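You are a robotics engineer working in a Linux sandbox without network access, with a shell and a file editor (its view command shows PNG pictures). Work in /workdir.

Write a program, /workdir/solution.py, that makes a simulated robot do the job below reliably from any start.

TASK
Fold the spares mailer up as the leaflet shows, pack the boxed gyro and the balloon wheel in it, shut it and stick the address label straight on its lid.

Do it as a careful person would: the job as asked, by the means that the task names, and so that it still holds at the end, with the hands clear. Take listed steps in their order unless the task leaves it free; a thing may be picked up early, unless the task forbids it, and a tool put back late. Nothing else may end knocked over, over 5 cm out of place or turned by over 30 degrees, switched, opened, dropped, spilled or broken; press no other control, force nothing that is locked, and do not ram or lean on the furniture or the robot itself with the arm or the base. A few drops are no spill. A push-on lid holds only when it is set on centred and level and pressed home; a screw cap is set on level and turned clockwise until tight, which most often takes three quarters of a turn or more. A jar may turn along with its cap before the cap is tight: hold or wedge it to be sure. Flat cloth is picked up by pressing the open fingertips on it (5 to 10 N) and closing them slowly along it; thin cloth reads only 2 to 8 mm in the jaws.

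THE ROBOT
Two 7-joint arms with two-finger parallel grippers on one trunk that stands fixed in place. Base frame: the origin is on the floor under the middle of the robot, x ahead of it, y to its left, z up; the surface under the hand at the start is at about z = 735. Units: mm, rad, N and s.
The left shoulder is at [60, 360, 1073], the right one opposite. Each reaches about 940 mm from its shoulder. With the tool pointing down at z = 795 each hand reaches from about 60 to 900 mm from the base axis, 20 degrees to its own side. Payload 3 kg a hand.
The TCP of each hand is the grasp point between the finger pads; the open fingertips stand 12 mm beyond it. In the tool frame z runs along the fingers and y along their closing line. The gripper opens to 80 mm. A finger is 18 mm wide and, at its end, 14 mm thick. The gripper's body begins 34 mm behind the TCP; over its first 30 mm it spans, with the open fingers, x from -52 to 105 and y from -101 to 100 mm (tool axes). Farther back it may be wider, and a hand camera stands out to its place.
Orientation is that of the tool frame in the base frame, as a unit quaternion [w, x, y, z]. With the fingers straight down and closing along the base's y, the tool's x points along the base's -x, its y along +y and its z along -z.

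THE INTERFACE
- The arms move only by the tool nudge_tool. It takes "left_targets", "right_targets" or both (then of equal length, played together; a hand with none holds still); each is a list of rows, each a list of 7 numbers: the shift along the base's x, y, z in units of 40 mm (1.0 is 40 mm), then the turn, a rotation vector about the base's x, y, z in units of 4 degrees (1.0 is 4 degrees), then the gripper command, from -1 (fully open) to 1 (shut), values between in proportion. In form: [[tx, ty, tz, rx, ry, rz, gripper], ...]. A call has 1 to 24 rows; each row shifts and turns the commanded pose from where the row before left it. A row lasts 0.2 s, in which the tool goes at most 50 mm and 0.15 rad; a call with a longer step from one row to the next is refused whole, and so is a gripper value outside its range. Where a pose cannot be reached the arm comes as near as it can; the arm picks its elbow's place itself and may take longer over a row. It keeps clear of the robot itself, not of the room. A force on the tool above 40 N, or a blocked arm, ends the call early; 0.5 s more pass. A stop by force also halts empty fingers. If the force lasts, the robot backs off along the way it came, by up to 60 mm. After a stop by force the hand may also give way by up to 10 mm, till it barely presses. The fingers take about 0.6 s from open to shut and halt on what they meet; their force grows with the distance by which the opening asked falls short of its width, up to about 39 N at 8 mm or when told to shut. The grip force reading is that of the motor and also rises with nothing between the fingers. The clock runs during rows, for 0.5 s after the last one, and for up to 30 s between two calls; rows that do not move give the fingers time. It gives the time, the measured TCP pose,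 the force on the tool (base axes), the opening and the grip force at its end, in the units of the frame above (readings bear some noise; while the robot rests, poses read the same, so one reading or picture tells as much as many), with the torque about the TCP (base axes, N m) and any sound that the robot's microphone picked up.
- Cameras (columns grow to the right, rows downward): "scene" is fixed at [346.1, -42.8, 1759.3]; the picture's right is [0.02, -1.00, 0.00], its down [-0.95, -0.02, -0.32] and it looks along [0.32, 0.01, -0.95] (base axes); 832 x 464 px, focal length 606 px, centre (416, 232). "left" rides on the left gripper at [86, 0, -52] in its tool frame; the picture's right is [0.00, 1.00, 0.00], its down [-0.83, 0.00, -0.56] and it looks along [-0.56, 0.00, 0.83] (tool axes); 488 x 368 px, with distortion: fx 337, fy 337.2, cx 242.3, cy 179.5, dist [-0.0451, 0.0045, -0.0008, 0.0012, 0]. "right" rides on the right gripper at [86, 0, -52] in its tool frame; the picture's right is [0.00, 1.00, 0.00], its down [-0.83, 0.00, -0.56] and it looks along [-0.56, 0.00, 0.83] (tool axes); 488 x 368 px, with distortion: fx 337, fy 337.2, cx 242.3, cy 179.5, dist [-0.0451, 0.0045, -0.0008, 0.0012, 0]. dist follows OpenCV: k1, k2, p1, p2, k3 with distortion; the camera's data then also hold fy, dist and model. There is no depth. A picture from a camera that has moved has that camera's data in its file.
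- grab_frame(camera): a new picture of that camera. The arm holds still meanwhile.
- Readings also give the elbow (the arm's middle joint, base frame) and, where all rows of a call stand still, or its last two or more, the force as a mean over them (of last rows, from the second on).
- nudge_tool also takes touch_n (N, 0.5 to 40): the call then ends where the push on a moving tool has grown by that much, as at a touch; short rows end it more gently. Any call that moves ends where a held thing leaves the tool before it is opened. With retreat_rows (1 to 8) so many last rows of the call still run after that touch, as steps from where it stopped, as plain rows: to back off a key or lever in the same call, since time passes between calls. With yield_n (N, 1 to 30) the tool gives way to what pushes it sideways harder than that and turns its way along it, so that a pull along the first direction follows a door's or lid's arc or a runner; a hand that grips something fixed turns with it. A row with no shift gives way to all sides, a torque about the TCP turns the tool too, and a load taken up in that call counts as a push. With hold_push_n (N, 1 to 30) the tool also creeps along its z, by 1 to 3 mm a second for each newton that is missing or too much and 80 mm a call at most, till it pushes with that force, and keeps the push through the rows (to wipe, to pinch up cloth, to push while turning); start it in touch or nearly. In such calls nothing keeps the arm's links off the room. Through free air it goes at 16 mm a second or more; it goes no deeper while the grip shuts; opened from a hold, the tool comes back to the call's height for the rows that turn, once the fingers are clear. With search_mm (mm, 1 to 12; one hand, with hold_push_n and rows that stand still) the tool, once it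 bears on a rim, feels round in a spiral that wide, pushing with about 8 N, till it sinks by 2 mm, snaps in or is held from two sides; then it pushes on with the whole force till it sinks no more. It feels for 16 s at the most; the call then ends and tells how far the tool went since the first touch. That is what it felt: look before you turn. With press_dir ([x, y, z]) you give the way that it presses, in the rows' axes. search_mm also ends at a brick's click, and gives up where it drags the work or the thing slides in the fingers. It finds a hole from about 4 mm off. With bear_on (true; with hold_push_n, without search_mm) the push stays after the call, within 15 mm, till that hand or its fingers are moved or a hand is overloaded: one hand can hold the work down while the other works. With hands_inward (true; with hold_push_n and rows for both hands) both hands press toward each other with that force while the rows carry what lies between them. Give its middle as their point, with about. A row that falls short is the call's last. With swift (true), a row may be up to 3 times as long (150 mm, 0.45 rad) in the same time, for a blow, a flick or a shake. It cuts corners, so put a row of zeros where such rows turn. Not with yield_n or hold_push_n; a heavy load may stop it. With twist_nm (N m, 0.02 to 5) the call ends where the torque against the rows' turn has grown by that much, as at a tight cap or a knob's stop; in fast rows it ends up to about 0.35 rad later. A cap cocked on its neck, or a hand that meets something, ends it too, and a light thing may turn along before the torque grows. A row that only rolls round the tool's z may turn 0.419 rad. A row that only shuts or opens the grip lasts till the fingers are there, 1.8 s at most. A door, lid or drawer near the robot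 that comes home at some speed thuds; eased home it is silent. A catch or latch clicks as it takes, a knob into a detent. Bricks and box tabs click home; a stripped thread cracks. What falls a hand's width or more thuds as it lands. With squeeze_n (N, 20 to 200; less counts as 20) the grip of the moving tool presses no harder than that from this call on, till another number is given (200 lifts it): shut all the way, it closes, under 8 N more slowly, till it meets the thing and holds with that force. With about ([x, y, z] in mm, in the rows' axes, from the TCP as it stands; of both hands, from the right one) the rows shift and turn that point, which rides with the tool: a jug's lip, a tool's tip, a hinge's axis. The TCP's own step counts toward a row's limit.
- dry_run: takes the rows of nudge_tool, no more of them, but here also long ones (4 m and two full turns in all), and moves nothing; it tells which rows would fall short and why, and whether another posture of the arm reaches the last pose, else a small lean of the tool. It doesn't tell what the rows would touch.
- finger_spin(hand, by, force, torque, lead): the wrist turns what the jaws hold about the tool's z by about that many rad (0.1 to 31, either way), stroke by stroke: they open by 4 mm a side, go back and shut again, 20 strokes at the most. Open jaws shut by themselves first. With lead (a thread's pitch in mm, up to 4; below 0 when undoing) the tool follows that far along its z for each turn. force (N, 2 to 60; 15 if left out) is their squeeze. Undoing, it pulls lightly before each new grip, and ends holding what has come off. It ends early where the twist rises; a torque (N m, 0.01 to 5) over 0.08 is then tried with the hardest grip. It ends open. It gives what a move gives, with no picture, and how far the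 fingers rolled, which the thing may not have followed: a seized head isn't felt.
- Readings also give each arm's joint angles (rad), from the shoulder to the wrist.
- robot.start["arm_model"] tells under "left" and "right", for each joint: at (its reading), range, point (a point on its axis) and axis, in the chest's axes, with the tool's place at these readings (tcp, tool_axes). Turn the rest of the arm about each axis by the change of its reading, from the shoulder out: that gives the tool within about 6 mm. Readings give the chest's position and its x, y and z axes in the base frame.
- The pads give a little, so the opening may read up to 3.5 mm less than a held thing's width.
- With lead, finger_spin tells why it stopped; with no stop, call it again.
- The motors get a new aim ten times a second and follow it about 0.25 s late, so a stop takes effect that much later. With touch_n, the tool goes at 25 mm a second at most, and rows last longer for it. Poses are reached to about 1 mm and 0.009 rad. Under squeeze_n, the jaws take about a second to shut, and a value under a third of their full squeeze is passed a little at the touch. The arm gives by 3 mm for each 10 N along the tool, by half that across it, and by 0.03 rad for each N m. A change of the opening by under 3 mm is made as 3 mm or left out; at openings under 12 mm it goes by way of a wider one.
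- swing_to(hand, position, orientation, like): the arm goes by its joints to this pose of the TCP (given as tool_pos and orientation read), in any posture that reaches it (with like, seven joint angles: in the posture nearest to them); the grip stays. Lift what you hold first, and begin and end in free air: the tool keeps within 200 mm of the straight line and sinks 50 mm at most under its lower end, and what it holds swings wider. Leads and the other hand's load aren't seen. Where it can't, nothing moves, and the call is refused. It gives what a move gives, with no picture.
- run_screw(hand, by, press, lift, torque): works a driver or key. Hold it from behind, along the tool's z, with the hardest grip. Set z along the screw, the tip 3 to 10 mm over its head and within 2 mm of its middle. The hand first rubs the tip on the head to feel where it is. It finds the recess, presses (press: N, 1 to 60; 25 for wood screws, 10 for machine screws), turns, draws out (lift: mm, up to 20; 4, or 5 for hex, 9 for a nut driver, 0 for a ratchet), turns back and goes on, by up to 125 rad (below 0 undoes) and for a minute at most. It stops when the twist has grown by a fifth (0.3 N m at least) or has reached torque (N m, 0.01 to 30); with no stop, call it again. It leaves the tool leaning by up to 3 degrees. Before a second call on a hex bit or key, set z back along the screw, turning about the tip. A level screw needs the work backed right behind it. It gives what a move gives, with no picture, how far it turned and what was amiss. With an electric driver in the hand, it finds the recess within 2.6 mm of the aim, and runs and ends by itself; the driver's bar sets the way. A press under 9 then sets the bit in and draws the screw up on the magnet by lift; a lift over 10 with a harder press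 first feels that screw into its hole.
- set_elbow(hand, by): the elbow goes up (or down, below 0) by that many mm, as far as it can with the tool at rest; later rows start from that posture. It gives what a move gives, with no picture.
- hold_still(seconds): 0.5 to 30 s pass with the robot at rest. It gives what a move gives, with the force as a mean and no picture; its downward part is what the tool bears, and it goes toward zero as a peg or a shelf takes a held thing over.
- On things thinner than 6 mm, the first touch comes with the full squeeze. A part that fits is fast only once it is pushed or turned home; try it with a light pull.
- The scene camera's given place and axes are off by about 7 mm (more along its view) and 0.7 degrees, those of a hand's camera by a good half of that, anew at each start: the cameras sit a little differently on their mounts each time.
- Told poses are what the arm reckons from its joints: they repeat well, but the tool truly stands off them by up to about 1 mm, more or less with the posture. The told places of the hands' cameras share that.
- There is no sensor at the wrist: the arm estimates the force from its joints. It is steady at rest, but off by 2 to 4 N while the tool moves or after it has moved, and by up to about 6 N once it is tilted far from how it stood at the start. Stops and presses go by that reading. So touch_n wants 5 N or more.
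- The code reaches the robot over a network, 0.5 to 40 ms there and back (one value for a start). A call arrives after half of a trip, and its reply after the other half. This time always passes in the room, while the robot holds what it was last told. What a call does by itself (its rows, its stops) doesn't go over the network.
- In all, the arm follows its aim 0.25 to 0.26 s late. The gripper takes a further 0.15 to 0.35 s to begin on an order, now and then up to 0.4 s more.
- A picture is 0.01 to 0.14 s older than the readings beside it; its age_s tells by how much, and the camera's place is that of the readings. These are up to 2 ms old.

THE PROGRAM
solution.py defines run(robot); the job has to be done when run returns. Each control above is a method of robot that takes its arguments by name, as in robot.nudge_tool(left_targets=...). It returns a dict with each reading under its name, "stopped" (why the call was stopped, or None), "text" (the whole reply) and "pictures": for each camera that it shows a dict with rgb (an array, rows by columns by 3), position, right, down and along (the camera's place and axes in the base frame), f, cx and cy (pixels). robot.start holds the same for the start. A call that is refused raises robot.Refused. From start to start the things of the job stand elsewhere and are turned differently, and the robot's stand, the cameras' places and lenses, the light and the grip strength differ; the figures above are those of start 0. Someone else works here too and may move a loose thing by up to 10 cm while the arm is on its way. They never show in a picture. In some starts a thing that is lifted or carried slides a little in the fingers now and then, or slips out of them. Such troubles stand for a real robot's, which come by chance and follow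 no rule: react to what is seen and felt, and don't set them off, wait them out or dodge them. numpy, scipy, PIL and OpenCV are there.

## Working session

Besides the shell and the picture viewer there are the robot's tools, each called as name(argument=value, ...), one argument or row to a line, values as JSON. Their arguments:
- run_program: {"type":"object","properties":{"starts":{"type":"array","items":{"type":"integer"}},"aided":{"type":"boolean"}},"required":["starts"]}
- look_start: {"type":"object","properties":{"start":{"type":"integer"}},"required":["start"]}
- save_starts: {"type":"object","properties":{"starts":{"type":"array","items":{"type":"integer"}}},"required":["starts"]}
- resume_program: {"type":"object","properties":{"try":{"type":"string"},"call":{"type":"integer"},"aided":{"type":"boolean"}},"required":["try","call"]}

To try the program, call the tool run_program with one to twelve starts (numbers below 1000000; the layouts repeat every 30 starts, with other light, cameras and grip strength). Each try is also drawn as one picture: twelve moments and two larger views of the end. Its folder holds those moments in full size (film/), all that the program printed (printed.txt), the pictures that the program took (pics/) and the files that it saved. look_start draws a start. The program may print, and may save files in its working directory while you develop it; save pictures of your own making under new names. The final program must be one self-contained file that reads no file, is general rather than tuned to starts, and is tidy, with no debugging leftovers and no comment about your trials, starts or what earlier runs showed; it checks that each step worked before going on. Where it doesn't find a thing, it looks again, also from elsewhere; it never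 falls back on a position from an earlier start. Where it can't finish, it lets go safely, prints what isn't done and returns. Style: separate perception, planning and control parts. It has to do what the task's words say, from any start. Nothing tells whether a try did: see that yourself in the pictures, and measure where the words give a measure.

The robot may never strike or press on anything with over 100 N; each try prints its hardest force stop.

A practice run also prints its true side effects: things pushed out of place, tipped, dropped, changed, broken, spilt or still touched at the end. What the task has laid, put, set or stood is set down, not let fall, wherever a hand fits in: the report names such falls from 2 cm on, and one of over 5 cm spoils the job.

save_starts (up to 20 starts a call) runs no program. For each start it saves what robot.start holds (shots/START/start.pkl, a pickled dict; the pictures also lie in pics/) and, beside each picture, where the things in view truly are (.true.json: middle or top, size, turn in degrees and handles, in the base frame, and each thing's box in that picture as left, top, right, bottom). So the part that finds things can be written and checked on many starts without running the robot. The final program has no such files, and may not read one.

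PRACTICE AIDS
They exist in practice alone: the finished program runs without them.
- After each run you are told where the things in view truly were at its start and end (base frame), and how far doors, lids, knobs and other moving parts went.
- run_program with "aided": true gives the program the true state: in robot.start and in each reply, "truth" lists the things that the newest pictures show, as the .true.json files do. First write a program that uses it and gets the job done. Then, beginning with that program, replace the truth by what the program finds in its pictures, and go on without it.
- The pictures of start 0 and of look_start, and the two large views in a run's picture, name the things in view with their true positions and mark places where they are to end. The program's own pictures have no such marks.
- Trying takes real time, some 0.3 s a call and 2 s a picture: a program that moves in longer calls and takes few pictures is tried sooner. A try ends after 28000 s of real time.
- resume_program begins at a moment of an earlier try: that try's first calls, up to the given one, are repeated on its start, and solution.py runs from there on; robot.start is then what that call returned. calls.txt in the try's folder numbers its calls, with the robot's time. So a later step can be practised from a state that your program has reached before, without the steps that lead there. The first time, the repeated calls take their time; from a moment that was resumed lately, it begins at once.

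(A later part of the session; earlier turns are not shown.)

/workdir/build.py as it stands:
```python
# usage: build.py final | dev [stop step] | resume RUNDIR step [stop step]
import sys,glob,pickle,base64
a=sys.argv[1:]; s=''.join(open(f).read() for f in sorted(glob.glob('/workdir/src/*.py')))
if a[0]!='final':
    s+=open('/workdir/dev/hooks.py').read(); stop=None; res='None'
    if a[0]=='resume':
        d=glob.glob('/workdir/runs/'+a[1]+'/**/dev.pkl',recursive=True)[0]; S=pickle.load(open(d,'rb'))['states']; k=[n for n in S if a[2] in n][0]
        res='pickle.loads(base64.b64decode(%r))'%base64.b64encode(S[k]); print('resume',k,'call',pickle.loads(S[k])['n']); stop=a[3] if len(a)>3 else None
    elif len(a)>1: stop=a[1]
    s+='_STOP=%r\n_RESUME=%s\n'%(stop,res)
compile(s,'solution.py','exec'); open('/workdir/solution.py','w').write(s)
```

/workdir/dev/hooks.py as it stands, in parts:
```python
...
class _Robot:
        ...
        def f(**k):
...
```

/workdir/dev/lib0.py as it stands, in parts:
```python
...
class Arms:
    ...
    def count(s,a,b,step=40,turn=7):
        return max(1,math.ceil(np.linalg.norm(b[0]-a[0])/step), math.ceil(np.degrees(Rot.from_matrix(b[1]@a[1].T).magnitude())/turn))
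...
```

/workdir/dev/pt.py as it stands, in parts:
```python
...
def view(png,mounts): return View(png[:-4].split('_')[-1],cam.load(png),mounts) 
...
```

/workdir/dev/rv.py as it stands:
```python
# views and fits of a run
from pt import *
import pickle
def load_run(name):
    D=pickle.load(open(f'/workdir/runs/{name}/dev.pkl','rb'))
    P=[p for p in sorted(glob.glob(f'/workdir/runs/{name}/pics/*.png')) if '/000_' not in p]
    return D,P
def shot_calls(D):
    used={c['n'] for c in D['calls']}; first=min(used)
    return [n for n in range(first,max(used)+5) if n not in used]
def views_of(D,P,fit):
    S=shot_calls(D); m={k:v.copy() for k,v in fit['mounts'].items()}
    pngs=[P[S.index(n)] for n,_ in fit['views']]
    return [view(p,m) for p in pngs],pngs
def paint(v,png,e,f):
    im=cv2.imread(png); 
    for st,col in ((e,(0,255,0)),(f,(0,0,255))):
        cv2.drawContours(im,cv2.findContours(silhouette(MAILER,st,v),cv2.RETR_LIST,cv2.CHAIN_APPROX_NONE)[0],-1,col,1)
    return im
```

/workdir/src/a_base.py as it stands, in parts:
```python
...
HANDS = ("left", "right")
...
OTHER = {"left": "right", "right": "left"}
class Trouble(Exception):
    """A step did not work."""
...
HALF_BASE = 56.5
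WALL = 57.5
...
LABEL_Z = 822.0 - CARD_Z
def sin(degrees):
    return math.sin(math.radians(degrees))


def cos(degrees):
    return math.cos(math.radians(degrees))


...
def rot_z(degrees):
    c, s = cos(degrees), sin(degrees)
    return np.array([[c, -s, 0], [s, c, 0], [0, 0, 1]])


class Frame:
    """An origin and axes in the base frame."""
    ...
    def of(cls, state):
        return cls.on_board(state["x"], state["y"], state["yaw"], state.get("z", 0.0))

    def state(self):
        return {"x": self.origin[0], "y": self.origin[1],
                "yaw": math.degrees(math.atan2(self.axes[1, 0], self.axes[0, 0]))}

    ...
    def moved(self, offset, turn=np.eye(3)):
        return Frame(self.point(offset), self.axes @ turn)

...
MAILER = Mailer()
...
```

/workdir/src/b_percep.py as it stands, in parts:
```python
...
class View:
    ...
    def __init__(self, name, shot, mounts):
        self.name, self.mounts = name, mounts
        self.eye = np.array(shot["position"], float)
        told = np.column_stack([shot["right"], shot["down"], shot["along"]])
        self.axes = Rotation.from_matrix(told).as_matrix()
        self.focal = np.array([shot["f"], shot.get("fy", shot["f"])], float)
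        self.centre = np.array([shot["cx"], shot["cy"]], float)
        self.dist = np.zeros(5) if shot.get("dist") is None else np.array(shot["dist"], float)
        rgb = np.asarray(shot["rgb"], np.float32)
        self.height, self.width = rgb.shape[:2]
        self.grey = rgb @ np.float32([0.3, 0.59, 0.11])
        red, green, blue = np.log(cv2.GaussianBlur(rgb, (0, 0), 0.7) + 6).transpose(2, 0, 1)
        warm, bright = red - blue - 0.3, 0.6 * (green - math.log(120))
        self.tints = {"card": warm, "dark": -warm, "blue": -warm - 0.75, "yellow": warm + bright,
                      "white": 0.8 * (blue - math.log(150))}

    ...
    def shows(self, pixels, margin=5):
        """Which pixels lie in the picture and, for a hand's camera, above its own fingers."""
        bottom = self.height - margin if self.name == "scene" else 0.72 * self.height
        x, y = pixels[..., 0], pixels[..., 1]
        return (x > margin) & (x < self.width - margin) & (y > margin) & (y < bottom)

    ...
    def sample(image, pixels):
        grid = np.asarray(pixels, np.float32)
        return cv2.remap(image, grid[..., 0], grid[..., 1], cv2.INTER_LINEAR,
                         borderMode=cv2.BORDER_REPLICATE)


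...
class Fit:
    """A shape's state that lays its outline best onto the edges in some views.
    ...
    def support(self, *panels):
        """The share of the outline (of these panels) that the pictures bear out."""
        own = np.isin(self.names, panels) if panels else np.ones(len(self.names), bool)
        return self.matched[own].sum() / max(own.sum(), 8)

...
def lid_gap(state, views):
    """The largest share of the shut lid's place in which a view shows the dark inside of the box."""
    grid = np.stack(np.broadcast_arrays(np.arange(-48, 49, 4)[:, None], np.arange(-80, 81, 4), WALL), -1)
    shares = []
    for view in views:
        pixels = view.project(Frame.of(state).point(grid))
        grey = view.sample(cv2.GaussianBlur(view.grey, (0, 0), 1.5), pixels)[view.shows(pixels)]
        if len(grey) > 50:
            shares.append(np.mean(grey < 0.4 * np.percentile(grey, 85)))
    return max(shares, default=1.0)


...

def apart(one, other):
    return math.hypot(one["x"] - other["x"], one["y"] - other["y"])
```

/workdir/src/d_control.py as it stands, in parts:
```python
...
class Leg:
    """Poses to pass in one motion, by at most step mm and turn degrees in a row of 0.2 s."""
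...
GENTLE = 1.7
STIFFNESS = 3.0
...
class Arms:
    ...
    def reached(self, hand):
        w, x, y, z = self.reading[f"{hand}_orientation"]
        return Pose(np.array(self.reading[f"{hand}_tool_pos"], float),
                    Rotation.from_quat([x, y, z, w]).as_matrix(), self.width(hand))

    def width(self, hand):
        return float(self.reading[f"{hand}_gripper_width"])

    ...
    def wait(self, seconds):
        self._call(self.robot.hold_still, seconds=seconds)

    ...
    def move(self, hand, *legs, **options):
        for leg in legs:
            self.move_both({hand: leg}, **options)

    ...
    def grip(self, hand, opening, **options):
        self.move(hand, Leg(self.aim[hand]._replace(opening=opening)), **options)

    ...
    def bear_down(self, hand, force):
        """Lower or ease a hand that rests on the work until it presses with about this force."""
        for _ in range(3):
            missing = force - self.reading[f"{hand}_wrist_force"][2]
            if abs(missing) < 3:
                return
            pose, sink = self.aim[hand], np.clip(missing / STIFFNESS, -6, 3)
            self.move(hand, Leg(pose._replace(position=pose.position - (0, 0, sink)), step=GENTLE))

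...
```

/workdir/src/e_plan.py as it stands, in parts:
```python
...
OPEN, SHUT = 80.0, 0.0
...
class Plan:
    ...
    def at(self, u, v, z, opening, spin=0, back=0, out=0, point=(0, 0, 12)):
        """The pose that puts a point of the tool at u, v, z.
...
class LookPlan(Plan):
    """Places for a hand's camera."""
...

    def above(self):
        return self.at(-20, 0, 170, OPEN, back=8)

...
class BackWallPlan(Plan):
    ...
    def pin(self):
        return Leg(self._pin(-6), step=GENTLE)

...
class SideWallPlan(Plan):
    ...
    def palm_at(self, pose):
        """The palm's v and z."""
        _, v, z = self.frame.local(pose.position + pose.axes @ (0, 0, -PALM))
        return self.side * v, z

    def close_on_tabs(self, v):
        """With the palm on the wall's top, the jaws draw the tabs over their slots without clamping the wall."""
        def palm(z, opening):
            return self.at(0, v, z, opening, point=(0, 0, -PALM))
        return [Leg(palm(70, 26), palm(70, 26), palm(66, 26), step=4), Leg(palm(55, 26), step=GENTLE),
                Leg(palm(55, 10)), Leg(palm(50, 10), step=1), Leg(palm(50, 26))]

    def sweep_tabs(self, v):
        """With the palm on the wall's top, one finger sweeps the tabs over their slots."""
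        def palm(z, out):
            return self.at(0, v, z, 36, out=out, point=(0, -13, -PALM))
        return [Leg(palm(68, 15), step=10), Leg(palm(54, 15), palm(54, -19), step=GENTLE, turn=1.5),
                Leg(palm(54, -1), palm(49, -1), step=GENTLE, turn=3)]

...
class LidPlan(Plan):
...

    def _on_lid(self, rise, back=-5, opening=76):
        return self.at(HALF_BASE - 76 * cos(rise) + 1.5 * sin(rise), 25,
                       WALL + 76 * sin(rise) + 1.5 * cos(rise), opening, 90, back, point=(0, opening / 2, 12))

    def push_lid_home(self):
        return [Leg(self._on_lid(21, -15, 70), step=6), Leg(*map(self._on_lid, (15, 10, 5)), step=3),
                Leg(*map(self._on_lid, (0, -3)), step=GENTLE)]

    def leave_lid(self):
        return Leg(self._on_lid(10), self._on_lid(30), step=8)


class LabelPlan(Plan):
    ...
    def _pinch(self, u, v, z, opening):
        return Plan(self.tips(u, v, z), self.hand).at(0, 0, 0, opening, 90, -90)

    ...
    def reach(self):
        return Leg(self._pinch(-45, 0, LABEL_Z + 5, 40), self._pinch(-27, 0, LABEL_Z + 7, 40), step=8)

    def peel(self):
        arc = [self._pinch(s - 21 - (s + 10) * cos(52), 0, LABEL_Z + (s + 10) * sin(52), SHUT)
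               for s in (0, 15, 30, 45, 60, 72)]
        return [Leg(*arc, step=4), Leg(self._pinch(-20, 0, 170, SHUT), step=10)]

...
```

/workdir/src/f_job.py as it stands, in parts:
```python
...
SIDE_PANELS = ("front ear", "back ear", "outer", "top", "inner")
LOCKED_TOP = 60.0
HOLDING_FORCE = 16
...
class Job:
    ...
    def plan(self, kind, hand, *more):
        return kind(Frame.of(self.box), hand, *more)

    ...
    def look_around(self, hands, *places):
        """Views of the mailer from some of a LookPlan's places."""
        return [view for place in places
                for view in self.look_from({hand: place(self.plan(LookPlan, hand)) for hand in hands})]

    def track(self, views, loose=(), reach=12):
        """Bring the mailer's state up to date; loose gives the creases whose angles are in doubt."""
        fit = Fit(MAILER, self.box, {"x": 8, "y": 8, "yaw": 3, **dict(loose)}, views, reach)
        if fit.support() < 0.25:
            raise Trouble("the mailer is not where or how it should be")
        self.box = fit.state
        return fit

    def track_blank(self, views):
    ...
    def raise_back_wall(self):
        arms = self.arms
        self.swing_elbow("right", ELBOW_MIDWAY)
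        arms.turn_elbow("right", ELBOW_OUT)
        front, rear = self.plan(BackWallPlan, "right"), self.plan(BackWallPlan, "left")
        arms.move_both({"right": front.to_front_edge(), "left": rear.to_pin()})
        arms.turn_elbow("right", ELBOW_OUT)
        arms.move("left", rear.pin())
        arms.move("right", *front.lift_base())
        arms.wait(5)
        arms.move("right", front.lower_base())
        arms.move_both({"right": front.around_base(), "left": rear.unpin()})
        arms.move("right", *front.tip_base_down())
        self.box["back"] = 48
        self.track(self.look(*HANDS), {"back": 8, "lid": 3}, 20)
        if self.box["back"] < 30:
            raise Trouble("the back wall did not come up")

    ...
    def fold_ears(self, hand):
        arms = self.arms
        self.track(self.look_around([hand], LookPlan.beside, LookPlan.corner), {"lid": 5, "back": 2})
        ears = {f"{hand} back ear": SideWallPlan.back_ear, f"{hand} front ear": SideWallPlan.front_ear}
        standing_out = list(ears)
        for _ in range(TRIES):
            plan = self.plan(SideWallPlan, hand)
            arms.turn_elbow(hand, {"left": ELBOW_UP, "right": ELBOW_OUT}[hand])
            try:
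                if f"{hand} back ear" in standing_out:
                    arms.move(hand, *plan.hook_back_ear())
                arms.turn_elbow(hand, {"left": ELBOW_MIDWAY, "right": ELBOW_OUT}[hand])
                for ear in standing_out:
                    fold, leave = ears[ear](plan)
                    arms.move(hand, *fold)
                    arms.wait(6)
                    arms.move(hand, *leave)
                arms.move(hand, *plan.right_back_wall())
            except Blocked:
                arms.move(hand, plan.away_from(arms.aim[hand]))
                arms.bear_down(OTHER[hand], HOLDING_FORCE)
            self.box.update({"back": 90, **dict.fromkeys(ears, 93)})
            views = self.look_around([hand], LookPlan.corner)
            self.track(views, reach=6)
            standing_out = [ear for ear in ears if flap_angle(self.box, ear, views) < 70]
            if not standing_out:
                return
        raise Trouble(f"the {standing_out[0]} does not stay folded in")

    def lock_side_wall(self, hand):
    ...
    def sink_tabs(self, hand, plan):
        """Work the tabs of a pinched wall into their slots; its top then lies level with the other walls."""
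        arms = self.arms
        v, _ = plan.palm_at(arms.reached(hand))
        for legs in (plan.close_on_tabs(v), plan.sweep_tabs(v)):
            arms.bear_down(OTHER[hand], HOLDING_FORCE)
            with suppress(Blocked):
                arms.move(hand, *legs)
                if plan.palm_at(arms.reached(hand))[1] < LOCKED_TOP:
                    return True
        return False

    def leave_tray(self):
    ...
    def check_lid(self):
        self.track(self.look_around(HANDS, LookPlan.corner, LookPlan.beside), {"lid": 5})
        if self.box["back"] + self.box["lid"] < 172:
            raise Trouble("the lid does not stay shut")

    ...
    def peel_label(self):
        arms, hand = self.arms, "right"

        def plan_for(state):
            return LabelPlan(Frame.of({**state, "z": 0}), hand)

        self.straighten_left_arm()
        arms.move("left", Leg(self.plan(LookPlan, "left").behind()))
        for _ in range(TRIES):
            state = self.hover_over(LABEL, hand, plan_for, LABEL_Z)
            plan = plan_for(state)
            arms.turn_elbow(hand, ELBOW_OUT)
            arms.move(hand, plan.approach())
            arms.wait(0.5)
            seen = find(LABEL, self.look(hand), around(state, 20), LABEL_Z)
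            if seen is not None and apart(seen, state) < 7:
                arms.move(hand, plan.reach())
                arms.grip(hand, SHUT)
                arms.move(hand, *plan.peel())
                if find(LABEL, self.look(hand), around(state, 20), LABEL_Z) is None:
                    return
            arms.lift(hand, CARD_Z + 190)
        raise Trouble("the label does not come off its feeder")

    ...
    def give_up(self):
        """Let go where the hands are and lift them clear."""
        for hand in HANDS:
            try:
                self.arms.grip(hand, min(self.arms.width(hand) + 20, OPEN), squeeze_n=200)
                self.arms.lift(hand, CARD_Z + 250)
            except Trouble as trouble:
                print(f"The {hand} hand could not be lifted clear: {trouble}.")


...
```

```bash
cd /workdir && python3 - <<'E'
def sub(p,*pairs):
    s=open(p).read()
    for a,b in pairs:
        assert s.count(a)==1,(p,a,s.count(a)); s=s.replace(a,b)
    open(p,'w').write(s)
sub('src/b_percep.py',("math.log(150))}","math.log(115))}"),
 ("""        grey = view.sample(cv2.GaussianBlur(view.grey, (0, 0), 1.5), pixels)[view.shows(pixels)]
        if len(grey) > 50:
            shares.append(np.mean(grey < 0.4 * np.percentile(grey, 85)))""",
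  """        grey = view.sample(cv2.GaussianBlur(view.grey, (0, 0), 2), pixels)[view.shows(pixels)]
        if len(grey) > 100:
            shares.append(np.mean(grey < 0.35 * np.percentile(grey, 80)))"""))
sub('src/d_control.py',("""        for _ in range(3):
            missing""","""        for _ in range(5):
            missing"""),("np.clip(missing / STIFFNESS, -6, 3)","np.clip(missing / STIFFNESS, -6, 4)"),("> 22:","> 28:"))
s=open('src/e_plan.py').read(); i=s.index("    def close_on_tabs"); j=s.index("    def sweep_tabs"); open('src/e_plan.py','w').write(s[:i]+s[j:])
sub('src/e_plan.py',
 ("""    def above(self):""","""    def across(self):
        return self.at(0, 135, 190, OPEN, 90)

    def above(self):"""),
 ("""Leg(palm(54, -1), palm(49, -1), step=GENTLE, turn=3)]""","""Leg(palm(54, -1), palm(51, -1), step=GENTLE, turn=3)]"""),
 ("""    def _on_lid(self, rise, back=-5, opening=76):
        return self.at(HALF_BASE - 76 * cos(rise) + 1.5 * sin(rise), 25,
                       WALL + 76 * sin(rise) + 1.5 * cos(rise), opening, 90, back, point=(0, opening / 2, 12))

    def push_lid_home(self):
        return [Leg(self._on_lid(21, -15, 70), step=6), Leg(*map(self._on_lid, (15, 10, 5)), step=3),
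                Leg(*map(self._on_lid, (0, -3)), step=GENTLE)]
""","""    def _on_lid(self, rise, back=-5, opening=76):
        radius = np.interp(rise, (5, 20), (76, 72))
        return self.at(HALF_BASE - radius * cos(rise) + 1.5 * sin(rise), 25,
                       WALL + radius * sin(rise) + 1.5 * cos(rise), opening, 90, back, (0), (0, opening / 2, 12))

    def push_lid_home(self):
        \"\"\"The rear fingertip stays on the lid while the front one lets the flap go and moves over the wall.\"\"\"
        stages = [(20, -19, 44), (18.5, -16, 49), (17, -14, 54), (15, -12, 60), (12.5, -10, 66), (10, -7, 71)]
        return [Leg(*(self._on_lid(*stage) for stage in stages), self._on_lid(5), step=2),
                Leg(*map(self._on_lid, (0, -3)), step=GENTLE)]
""".replace("back, (0), (0, opening / 2, 12))","back, 0, (0, opening / 2, 12))")),
 ("""    def peel(self):
        arc = [self._pinch(s - 21 - (s + 10) * cos(52), 0, LABEL_Z + (s + 10) * sin(52), SHUT)
               for s in (0, 15, 30, 45, 60, 72)]""","""    def grasp(self):
        return Leg(self._pinch(-27, 0, LABEL_Z + 12, SHUT))

    def peel(self):
        arc = [self._pinch(s - 21 - (s + 10) * cos(52), 0, LABEL_Z + (s + 10) * sin(52), SHUT)
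               for s in (15, 30, 45, 60, 72)]"""))
sub('src/f_job.py',
 ("LOCKED_TOP = 60.0","LOCKED_TOP = 60.3"),
 ("""        fit = Fit(MAILER, self.box, {"x": 8, "y": 8, "yaw": 3, **dict(loose)}, views, reach)
        if fit.support() < 0.25:
            raise Trouble("the mailer is not where or how it should be")
        self.box = fit.state
        return fit
""","""        spread = {"x": 8, "y": 8, "yaw": 3, **dict(loose)}
        fit = Fit(MAILER, self.box, spread, views, reach)
        if fit.support() < 0.4:
            refits = [Fit(MAILER, guess, spread, views, 20) for guess in nearby(self.box)]
            fit = max(fit, *refits, key=Fit.support)
        if fit.support() < 0.3:
            raise Trouble("the mailer is not where or how it should be")
        self.box = fit.state
"""),
 ("""        arms.move("left", rear.pin())
""","""        arms.move("left", rear.pin())
        arms.bear_down("left", 23)
"""),
 ("""        for legs in (plan.close_on_tabs(v), plan.sweep_tabs(v)):
            arms.bear_down(OTHER[hand], HOLDING_FORCE)
            with suppress(Blocked):
                arms.move(hand, *legs)
                if plan.palm_at(arms.reached(hand))[1] < LOCKED_TOP:
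                    return True
        return False
""","""        arms.bear_down(OTHER[hand], HOLDING_FORCE)
        try:
            arms.move(hand, *plan.sweep_tabs(v))
            arms.bear_down(hand, 30)
        except Blocked:
            return False
        arms.wait(2)
        return plan.palm_at(arms.reached(hand))[1] < LOCKED_TOP
"""),
 ("""        self.track(self.look_around(HANDS, LookPlan.corner, LookPlan.beside), {"lid": 5})
        if self.box["back"] + self.box["lid"] < 172:
""","""        views = self.look_around(HANDS, LookPlan.corner, LookPlan.across)
        self.track(views)
        if lid_gap(self.box, views) > 0.08:
"""),
 ("""                arms.move(hand, plan.reach())
                arms.grip(hand, SHUT)
""","""                arms.move(hand, plan.reach())
                with suppress(Blocked):
                    arms.move(hand, plan.grasp())
                arms.wait(1)
"""),
 ("min(self.arms.width(hand) + 20, OPEN)","min(self.arms.width(hand) + 40, OPEN)"))
sub('src/b_percep.py',("""def apart(one, other):""","""def nearby(state):
    \"\"\"States shifted and turned a little from this one.\"\"\"
    return [{**state, **Frame.of(state).moved((u, v, 0), rot_z(yaw)).state()}
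            for u in (-25, 0, 25) for v in (-25, 0, 25) for yaw in (-8, 0, 8)]


def apart(one, other):"""))
E
grep -n "\.track(" src/f_job.py | grep "=.*track" ; cd dev; cat > t29.py <<'E'
from rv import *
D,P=load_run('065_start1'); f=D['fits'][-1]; V,pn=views_of(D,P,f); print(pn)
t=time.process_time(); R=[Fit(MAILER,g,f['spread'],V,20) for g in nearby(f['guess'])]; print(time.process_time()-t)
for r in sorted(R,key=Fit.support)[::-1][:12]: print('%.2f'%r.support(),{k:round(float(r.state[k]),1) for k in f['spread']})
E
python3 t29.py; python3 t28.py; grep -h "FIT mailer" ../runs/06[345]*/log.txt | grep -o "sup [0-9.]*" | sort | head -20 | tr '\n' ' '
```

```text
['/workdir/runs/065_start1/pics/056_left.png', '/workdir/runs/065_start1/pics/057_right.png']
17.939761597
0.62 {'x': 547.9, 'y': -80.4, 'yaw': 10.8, 'back': 41.7, 'lid': 0.6}
0.62 {'x': 547.9, 'y': -80.4, 'yaw': 10.8, 'back': 41.7, 'lid': 0.7}
0.23 {'x': 559.1, 'y': -74.8, 'yaw': 6.9, 'back': 44.6, 'lid': 1.0}
0.19 {'x': 560.6, 'y': -85.4, 'yaw': 6.3, 'back': 45.1, 'lid': 0.4}
0.17 {'x': 543.6, 'y': -63.7, 'yaw': 10.8, 'back': 48.0, 'lid': 0.0}
0.12 {'x': 554.0, 'y': -39.5, 'yaw': 7.1, 'back': 47.9, 'lid': 0.2}
0.11 {'x': 527.6, 'y': -83.7, 'yaw': -8.4, 'back': 45.3, 'lid': 0.4}
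0.10 {'x': 532.1, 'y': -59.9, 'yaw': -0.4, 'back': 41.7, 'lid': -0.7}
0.10 {'x': 530.2, 'y': -67.8, 'yaw': -7.0, 'back': 46.8, 'lid': -0.1}
0.10 {'x': 533.0, 'y': -42.7, 'yaw': -1.7, 'back': 43.5, 'lid': -1.0}
0.09 {'x': 533.3, 'y': -33.0, 'yaw': -6.9, 'back': 43.2, 'lid': 0.1}
0.09 {'x': 534.0, 'y': -86.6, 'yaw': 6.1, 'back': 48.0, 'lid': 0.0}
064_start0 [1.0, 1.0, np.float64(0.0), np.float64(0.0), np.float64(0.0), np.float64(0.0), np.float64(0.0)]
065_start22 [np.float64(0.218), np.float64(0.377), 1.0, 1.0]
064_start0 358_right label [245. 217. 184.] [255. 245. 208.] feeder [60. 56. 51.] board [86. 78. 68.] score 0.93
064_start0 361_right label [253. 227. 193.] [247. 218. 183.] feeder [63. 59. 55.] board [76. 69. 60.] score 0.89
064_start0 364_right label [254. 254. 254.] [255. 245. 208.] feeder [117. 110. 101.] board [69. 64. 55.] score 0.89
065_start22 376_right label [163. 158. 150.] [191. 185. 174.] feeder [38. 39. 40.] board [45. 46. 45.] score 0.83
065_start22 380_right label [242. 238. 231.] [175. 168. 159.] feeder [85. 88. 91.] board [49. 50. 49.] score 0.83
065_start22 384_right label None [246. 249. 247.] feeder [78. 80. 83.] board [29. 30. 30.] score 0.62
sup 0.10 sup 0.38 sup 0.46 sup 0.46 sup 0.54 sup 0.55 sup 0.56 sup 0.57 sup 0.58 sup 0.59 sup 0.59 sup 0.60 sup 0.61 sup 0.62 sup 0.62 sup 0.62 sup 0.62 sup 0.62 sup 0.62 sup 0.63 
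```

```bash
cd /workdir && python3 build.py dev && cd dev && sed -n 1,200p mock.py | cut -c1-220 | head -90; for s in 3 19; do timeout 280 python3 mock.py $s c q 2>&1 | tail -12; done
```

```text
import sys,glob,pickle
sys.path.insert(0,'/workdir/dev')
import model as md, lay
exec(compile(''.join(open(f).read() for f in sorted(glob.glob('/workdir/src/*.py'))),'src','exec'))
np.set_printoptions(precision=1,suppress=True,linewidth=200)
S=int(sys.argv[1]); T=lay.load(S); start=pickle.load(open(f'/workdir/shots/{S}/start.pkl','rb'))
tr=lambda n:dict(x=T[n]['centre'][0],y=T[n]['centre'][1],yaw=T[n]['yaw']+90)
lab=tr('address label'); board=dict(x=lab['x']-3,y=lab['y']+345,yaw=0)
def where():
    f=sys._getframe()
    while f and not (isinstance(f.f_locals.get('self'),Job) and f.f_code.co_name in cur): f=f.f_back
    return '%s:%d'%(f.f_code.co_name,f.f_lineno-f.f_code.co_firstlineno)
def follow(h,q,P):
    lo,hi=np.array(md.AM[h]['range']).T
    for k in range(8):
        p,Q,ax,pt=md.fk(h,q); e=np.r_[(P.position-p)/1000,Rotation.from_matrix(P.axes@Q.T).as_rotvec()]
        if np.abs(e).max()<1e-4: break
        J=np.r_[np.cross(ax,p-pt).T/1000,ax.T]; q=np.clip(q+J.T@np.linalg.solve(J@J.T+1e-5*np.eye(6),e),lo,hi)
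    return q
QQ='q' in sys.argv
W={h:[] for h in HANDS}; LK={h:Linkage(start,h) for h in HANDS}
Arms.bear_down=lambda *a:None
_w=Arms.width; Arms.width=lambda s,h:{"lock_side_wall":9,"crease_wing":5.5,"pinches_card":2}.get(sys._getframe(1).f_code.co_name,_w(s,h))
def shelf(h,q):
    if h=='right': return 999
    return md.shelf_gap(q,board['y'])[0] if md.fk(h,q)[3][:,1].max()>board['y']+400 else 60
    p,Q,ax,pt=md.fk(h,q); Y=board['y']+620; out=[]
    for c,a,l,r in ((pt[3],ax[3],115,58),(pt[5],ax[5],130,55),(pt[1],ax[1],110,58)):
        if c is pt[1] or np.allclose(c,pt[1]): continue
        out.append(Y-c[1]-l*abs(a[1])-r*math.sqrt(1-a[1]**2))
    out+=[Y-v[:,1].max() for v in md.hand(p,Q,80).values()]
    return min(out)
LAST=[0]; _po=Linkage.posture
def _pp(s,P,sw):
    LAST[0]=_po(s,P,sw); t,r,_=s.forward(LAST[0])
    if abs(r-sw)>1 or np.linalg.norm(t.origin-P.position)>1: print('POSTURE MISSED',where(),sw,r,LAST[0])
    return LAST[0]
Linkage.posture=_pp
class R:
    class Refused(Exception): pass
    def __init__(s): s.start=start; s.r=dict(start); s.r['stopped']=None; s.t=0; s.k=0; s.P={h:Arms(s).aim[h] for h in HANDS}; s.seen=set(); s.q={h:np.array(start[h+'_joint angles'],float) for h in HANDS}
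    def put(s,h,P):
        s.P[h]=P; x,y,z,w=Rotation.from_matrix(P.axes).as_quat(); s.r.update({h+'_tool_pos':P.position,h+'_orientation':[w,x,y,z],h+'_gripper_width':max(P.opening,3) if not s.w else s.w})
    w=0
    def check(s):
        H={h:md.hand(P.position,P.axes,P.opening) for h,P in s.P.items()}
        c=md.clear(H['left'],H['right'],6)
        room={'feeder':md.box((lab['x']-21,lab['x']+97),(lab['y']-60,lab['y']+60),(747,822)),'label':md.box((lab['x']-45,lab['x']+45),(lab['y']-33,lab['y']+33),(821,822))}
        c+=md.clear(H['right'],room,6)
        g=md.arms_gap(s.q['left'],s.q['right']); c+=[g] if g[0]<8 else []
        f=sys._getframe(); 
        while f and not (isinstance(f.f_locals.get('self'),Job) and f.f_code.co_name in cur): f=f.f_back
        if c and f and (f.f_lineno,c[0][1:]) not in s.seen: s.seen.add((f.f_lineno,c[0][1:])); print('   near',f.f_code.co_name,f.f_lineno-f.f_code.co_firstlineno,c[:2])
    def nudge_tool(s,left_targets=None,right_targets=None,**k):
        n=len(left_targets or right_targets); assert n<=24; s.t+=.2*n+.5; s.k+=1
        for i in range(n):
            for h,rows in (('left',left_targets),('right',right_targets)):
                if rows:
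                    r=np.array(rows[i]); assert np.linalg.norm(r[:3])*40<=50 and np.radians(np.linalg.norm(r[3:6])*4)<=.15,r
                    P=s.P[h]; s.put(h,Pose(P.position+40*r[:3],Rotation.from_rotvec(np.radians(4*r[3:6])).as_matrix()@P.axes,40-40*r[6]))
                    s.q[h]=q=follow(h,s.q[h],s.P[h]); s.r[h+'_joint angles']=q; lo,hi=np.array(md.AM[h]['range']).T; m=np.minimum(q-lo,hi-q); W[h].append((q[5],LK[h].forward(q)[1],m.min(),m.argmin()+1,s.k,shelf(h,q)))
            if CHECK and (i%3==0 or i==n-1): s.check()
        if QQ: print(s.k,where(),*[(h[0],np.round(s.q[h],2).tolist(),round(LK[h].forward(s.q[h])[1]),round(shelf(h,s.q[h]))) for h,t in (('left',left_targets),('right',right_targets)) if t])
        return dict(s.r)
    def hold_still(s,seconds): s.t+=seconds; s.k+=1; return dict(s.r)
    def swing_to(s,hand,position,orientation,like):
        w,x,y,z=orientation; s.put(hand,Pose(np.array(position),Rotation.from_quat([x,y,z,w]).as_matrix(),s.P[hand].opening)); s.t+=3; s.q[hand]=np.array(like); s.r[hand+'_joint angles']=s.q[hand]; return dict(s.r)
    def set_elbow(s,hand,by):
        s.q[hand]=LAST[0]; s.r[hand+'_joint angles']=s.q[hand]; s.t+=2; return dict(s.r)
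CHECK='c' in sys.argv
cur=[n for n in dir(Job) if n[0]!='_' and n not in('look','look_from','look_around')]
robot=R(); job=Job(robot); truth={MAILER:tr('spares mailer'),BOARD:board,GYRO:tr('boxed gyro'),WHEEL:tr('balloon wheel'),LABEL:lab}
pics=[0]
def View(*a): pics[0]+=1
Arms.shoot=lambda *a:None
def search(shape,views,area,z=0):
    if job.station: v=job.station.local(Frame.of(job.box).origin)[1]; return job.station.moved((0,v*(abs(v)<30),0)).state(),1
    return truth[shape],1
flap_angle=lambda *a:90
stands_upright=lambda *a:True
def find(shape,views,area,z=0):
    if z==CARD: robot.w=0; return {**job.box,'y':job.box['y']-30}
    if shape is LABEL and robot.P['right'].opening<1: return None
    robot.w={GYRO:45,WHEEL:52}.get(shape,0); return truth[shape]
class Fit:
    def __init__(s,shape,guess,spread,*a,**k): s.state=dict(guess); s.error={k:1 for k in spread}
    def support(s,*a): return 1
for name,step in job.steps():
    try: step()
    except Trouble as e: print('TROUBLE',e)
232 shut_lid:7 ('r', [-1.04, 0.97, 1.39, 2.45, -1.38, 0.99, -0.25], 54, 999)
233 shut_lid:8 ('l', [0.43, 0.44, 0.22, 2.14, 1.25, 0.46, -2.08], 5, 60)
234 check_lid:1 ('l', [0.96, 0.19, -0.36, 2.23, 0.1, 0.73, -0.16], -4, 60) ('r', [-1.57, 0.9, 1.64, 2.47, -1.06, 1.1, 0.11], 52, 999)
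236 check_lid:1 ('l', [0.89, 0.28, -0.23, 2.03, 0.09, 0.84, -0.97], -4, 60) ('r', [-1.38, 1.01, 1.66, 2.36, -1.1, 1.24, -0.64], 60, 999)
Traceback (most recent call last):
  File "/workdir/dev/mock.py", line 89, in <module>
    try: step()
         ~~~~^^
  File "src", line 1655, in shut_lid
  File "src", line 1660, in check_lid
  File "src", line 428, in lid_gap
AttributeError: 'NoneType' object has no attribute 'project'
233 shut_lid:7 ('r', [-0.27, 1.05, 1.22, 1.95, -1.26, 1.09, -0.04], 55, 999)
234 shut_lid:8 ('l', [0.31, 0.26, -0.16, 2.39, 1.16, 0.77, -2.39], -2, 60)
235 check_lid:1 ('l', [0.44, -0.05, -0.29, 2.54, -0.02, 0.65, -0.53], 1, 60) ('r', [-0.83, 0.84, 1.46, 2.22, -0.99, 1.08, 0.5], 48, 999)
237 check_lid:1 ('l', [0.51, -0.01, -0.25, 2.42, -0.0, 0.73, -1.31], 0, 60) ('r', [-0.65, 0.98, 1.48, 2.04, -1.06, 1.25, -0.3], 57, 999)
Traceback (most recent call last):
  File "/workdir/dev/mock.py", line 89, in <module>
    try: step()
         ~~~~^^
  File "src", line 1655, in shut_lid
  File "src", line 1660, in check_lid
  File "src", line 428, in lid_gap
AttributeError: 'NoneType' object has no attribute 'project'
```

```bash
cd /workdir/dev && sed -i 's/^flap_angle=lambda \*a:90/flap_angle=lambda *a:90\nlid_gap=lambda *a:0/' mock.py && for s in 3 19 7; do (timeout 500 python3 mock.py $s c > ../tmp/mock$s.txt 2>&1 &) ; done; sleep 100; cut -c1-200 ../tmp/mock3.txt; grep -E "near|TROUBLE|MISS" ../tmp/mock19.txt ../tmp/mock7.txt | cut -c1-200
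```

```text
finding the things       t= 10  | l q6  0.78 sw  -0..  6 lim 0.79(4) shelf   18 | r q6  0.67 sw  -2..  1 lim 0.60(4) 
placing the blank        t= 25  | l q6  0.53 sw  -6..  3 lim 0.06(7) shelf   58 | r q6  0.35 sw  -2..  1 lim 0.47(7) 
raising the back wall    t= 62  | l q6  0.77 sw   3.. 37 lim 0.40(2) shelf   57 | r q6  0.68 sw  -1.. 74 lim 0.30(4) 
creasing the back wall   t= 97  | l q6  0.88 sw   8.. 35 lim 0.53(2) shelf   33 | r q6  0.85 sw  50.. 59 lim 0.32(7) 
raising the front wall   t=114  | l q6  0.54 sw   4.. 10 lim 0.82(4) shelf   35 | r q6  0.87 sw  51.. 60 lim 0.35(4) 
taking it in the left hand t=121  | l q6  0.64 sw  10.. 20 lim 0.82(4) shelf   53 | r q6  0.98 sw  56.. 57 lim 0.47(4) 
folding the right ears   t=173  |                                                 | r q6  0.67 sw  48.. 81 lim 0.19(2) 
locking the right wall   t=209  |                                                 | r q6  0.69 sw  43.. 65 lim 0.50(2) 
taking it in the right hand t=219  | l q6  0.64 sw  11.. 20 lim 0.73(4) shelf   31 | r q6  1.04 sw  57.. 61 lim 0.47(4) 
folding the left ears    t=271  | l q6  0.28 sw  14.. 42 lim 0.54(7) shelf   29 |                                                
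locking the left wall    t=309  | l q6  0.41 sw  10.. 28 lim 0.47(2) shelf   45 |                                                
letting go of the tray   t=325  | l q6  0.73 sw  -4.. 16 lim 0.81(4) shelf   59 | r q6  1.04 sw  54.. 63 lim 0.48(4) 
packing the gyro         t=346  | l q6  0.42 sw -15.. -2 lim 0.74(4) shelf   48 |                                                
packing the wheel        t=363  | l q6  0.39 sw -14.. -5 lim 0.72(4) shelf   58 |                                                
creasing the wings       t=420  | l q6  0.63 sw -12..  9 lim 0.80(4) shelf   50 | r q6  0.84 sw  18.. 75 lim 0.33(2) 
shutting the lid         t=455  | l q6  0.37 sw  -4..  8 lim 0.70(4) shelf   56 | r q6  0.88 sw  50.. 60 lim 0.53(4) 
   near peel_label 16 [(1.5, 'tip+', 'label')]
   near peel_label 18 [(2.1, 'tip+', 'label')]
   near peel_label 20 [(4.7, 'tip+', 'label')]
peeling the label        t=483  | l q6  0.86 sw  -8..  2 lim 1.05(4) shelf   60 | r q6  0.62 sw  45.. 75 lim 0.32(2) 
sticking the label on    t=538  | l q6  0.73 sw  -9.. 15 lim 0.78(2) shelf   56 | r q6  0.69 sw  72.. 79 lim 0.26(4) 
../tmp/mock19.txt:   near peel_label 16 [(1.6, 'tip+', 'label')]
../tmp/mock19.txt:   near peel_label 18 [(2.1, 'tip+', 'label')]
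../tmp/mock19.txt:   near peel_label 20 [(4.7, 'tip+', 'label')]
../tmp/mock7.txt:   near peel_label 16 [(1.6, 'tip+', 'label')]
../tmp/mock7.txt:   near peel_label 18 [(2.1, 'tip+', 'label')]
../tmp/mock7.txt:   near peel_label 20 [(4.7, 'tip+', 'label')]
```

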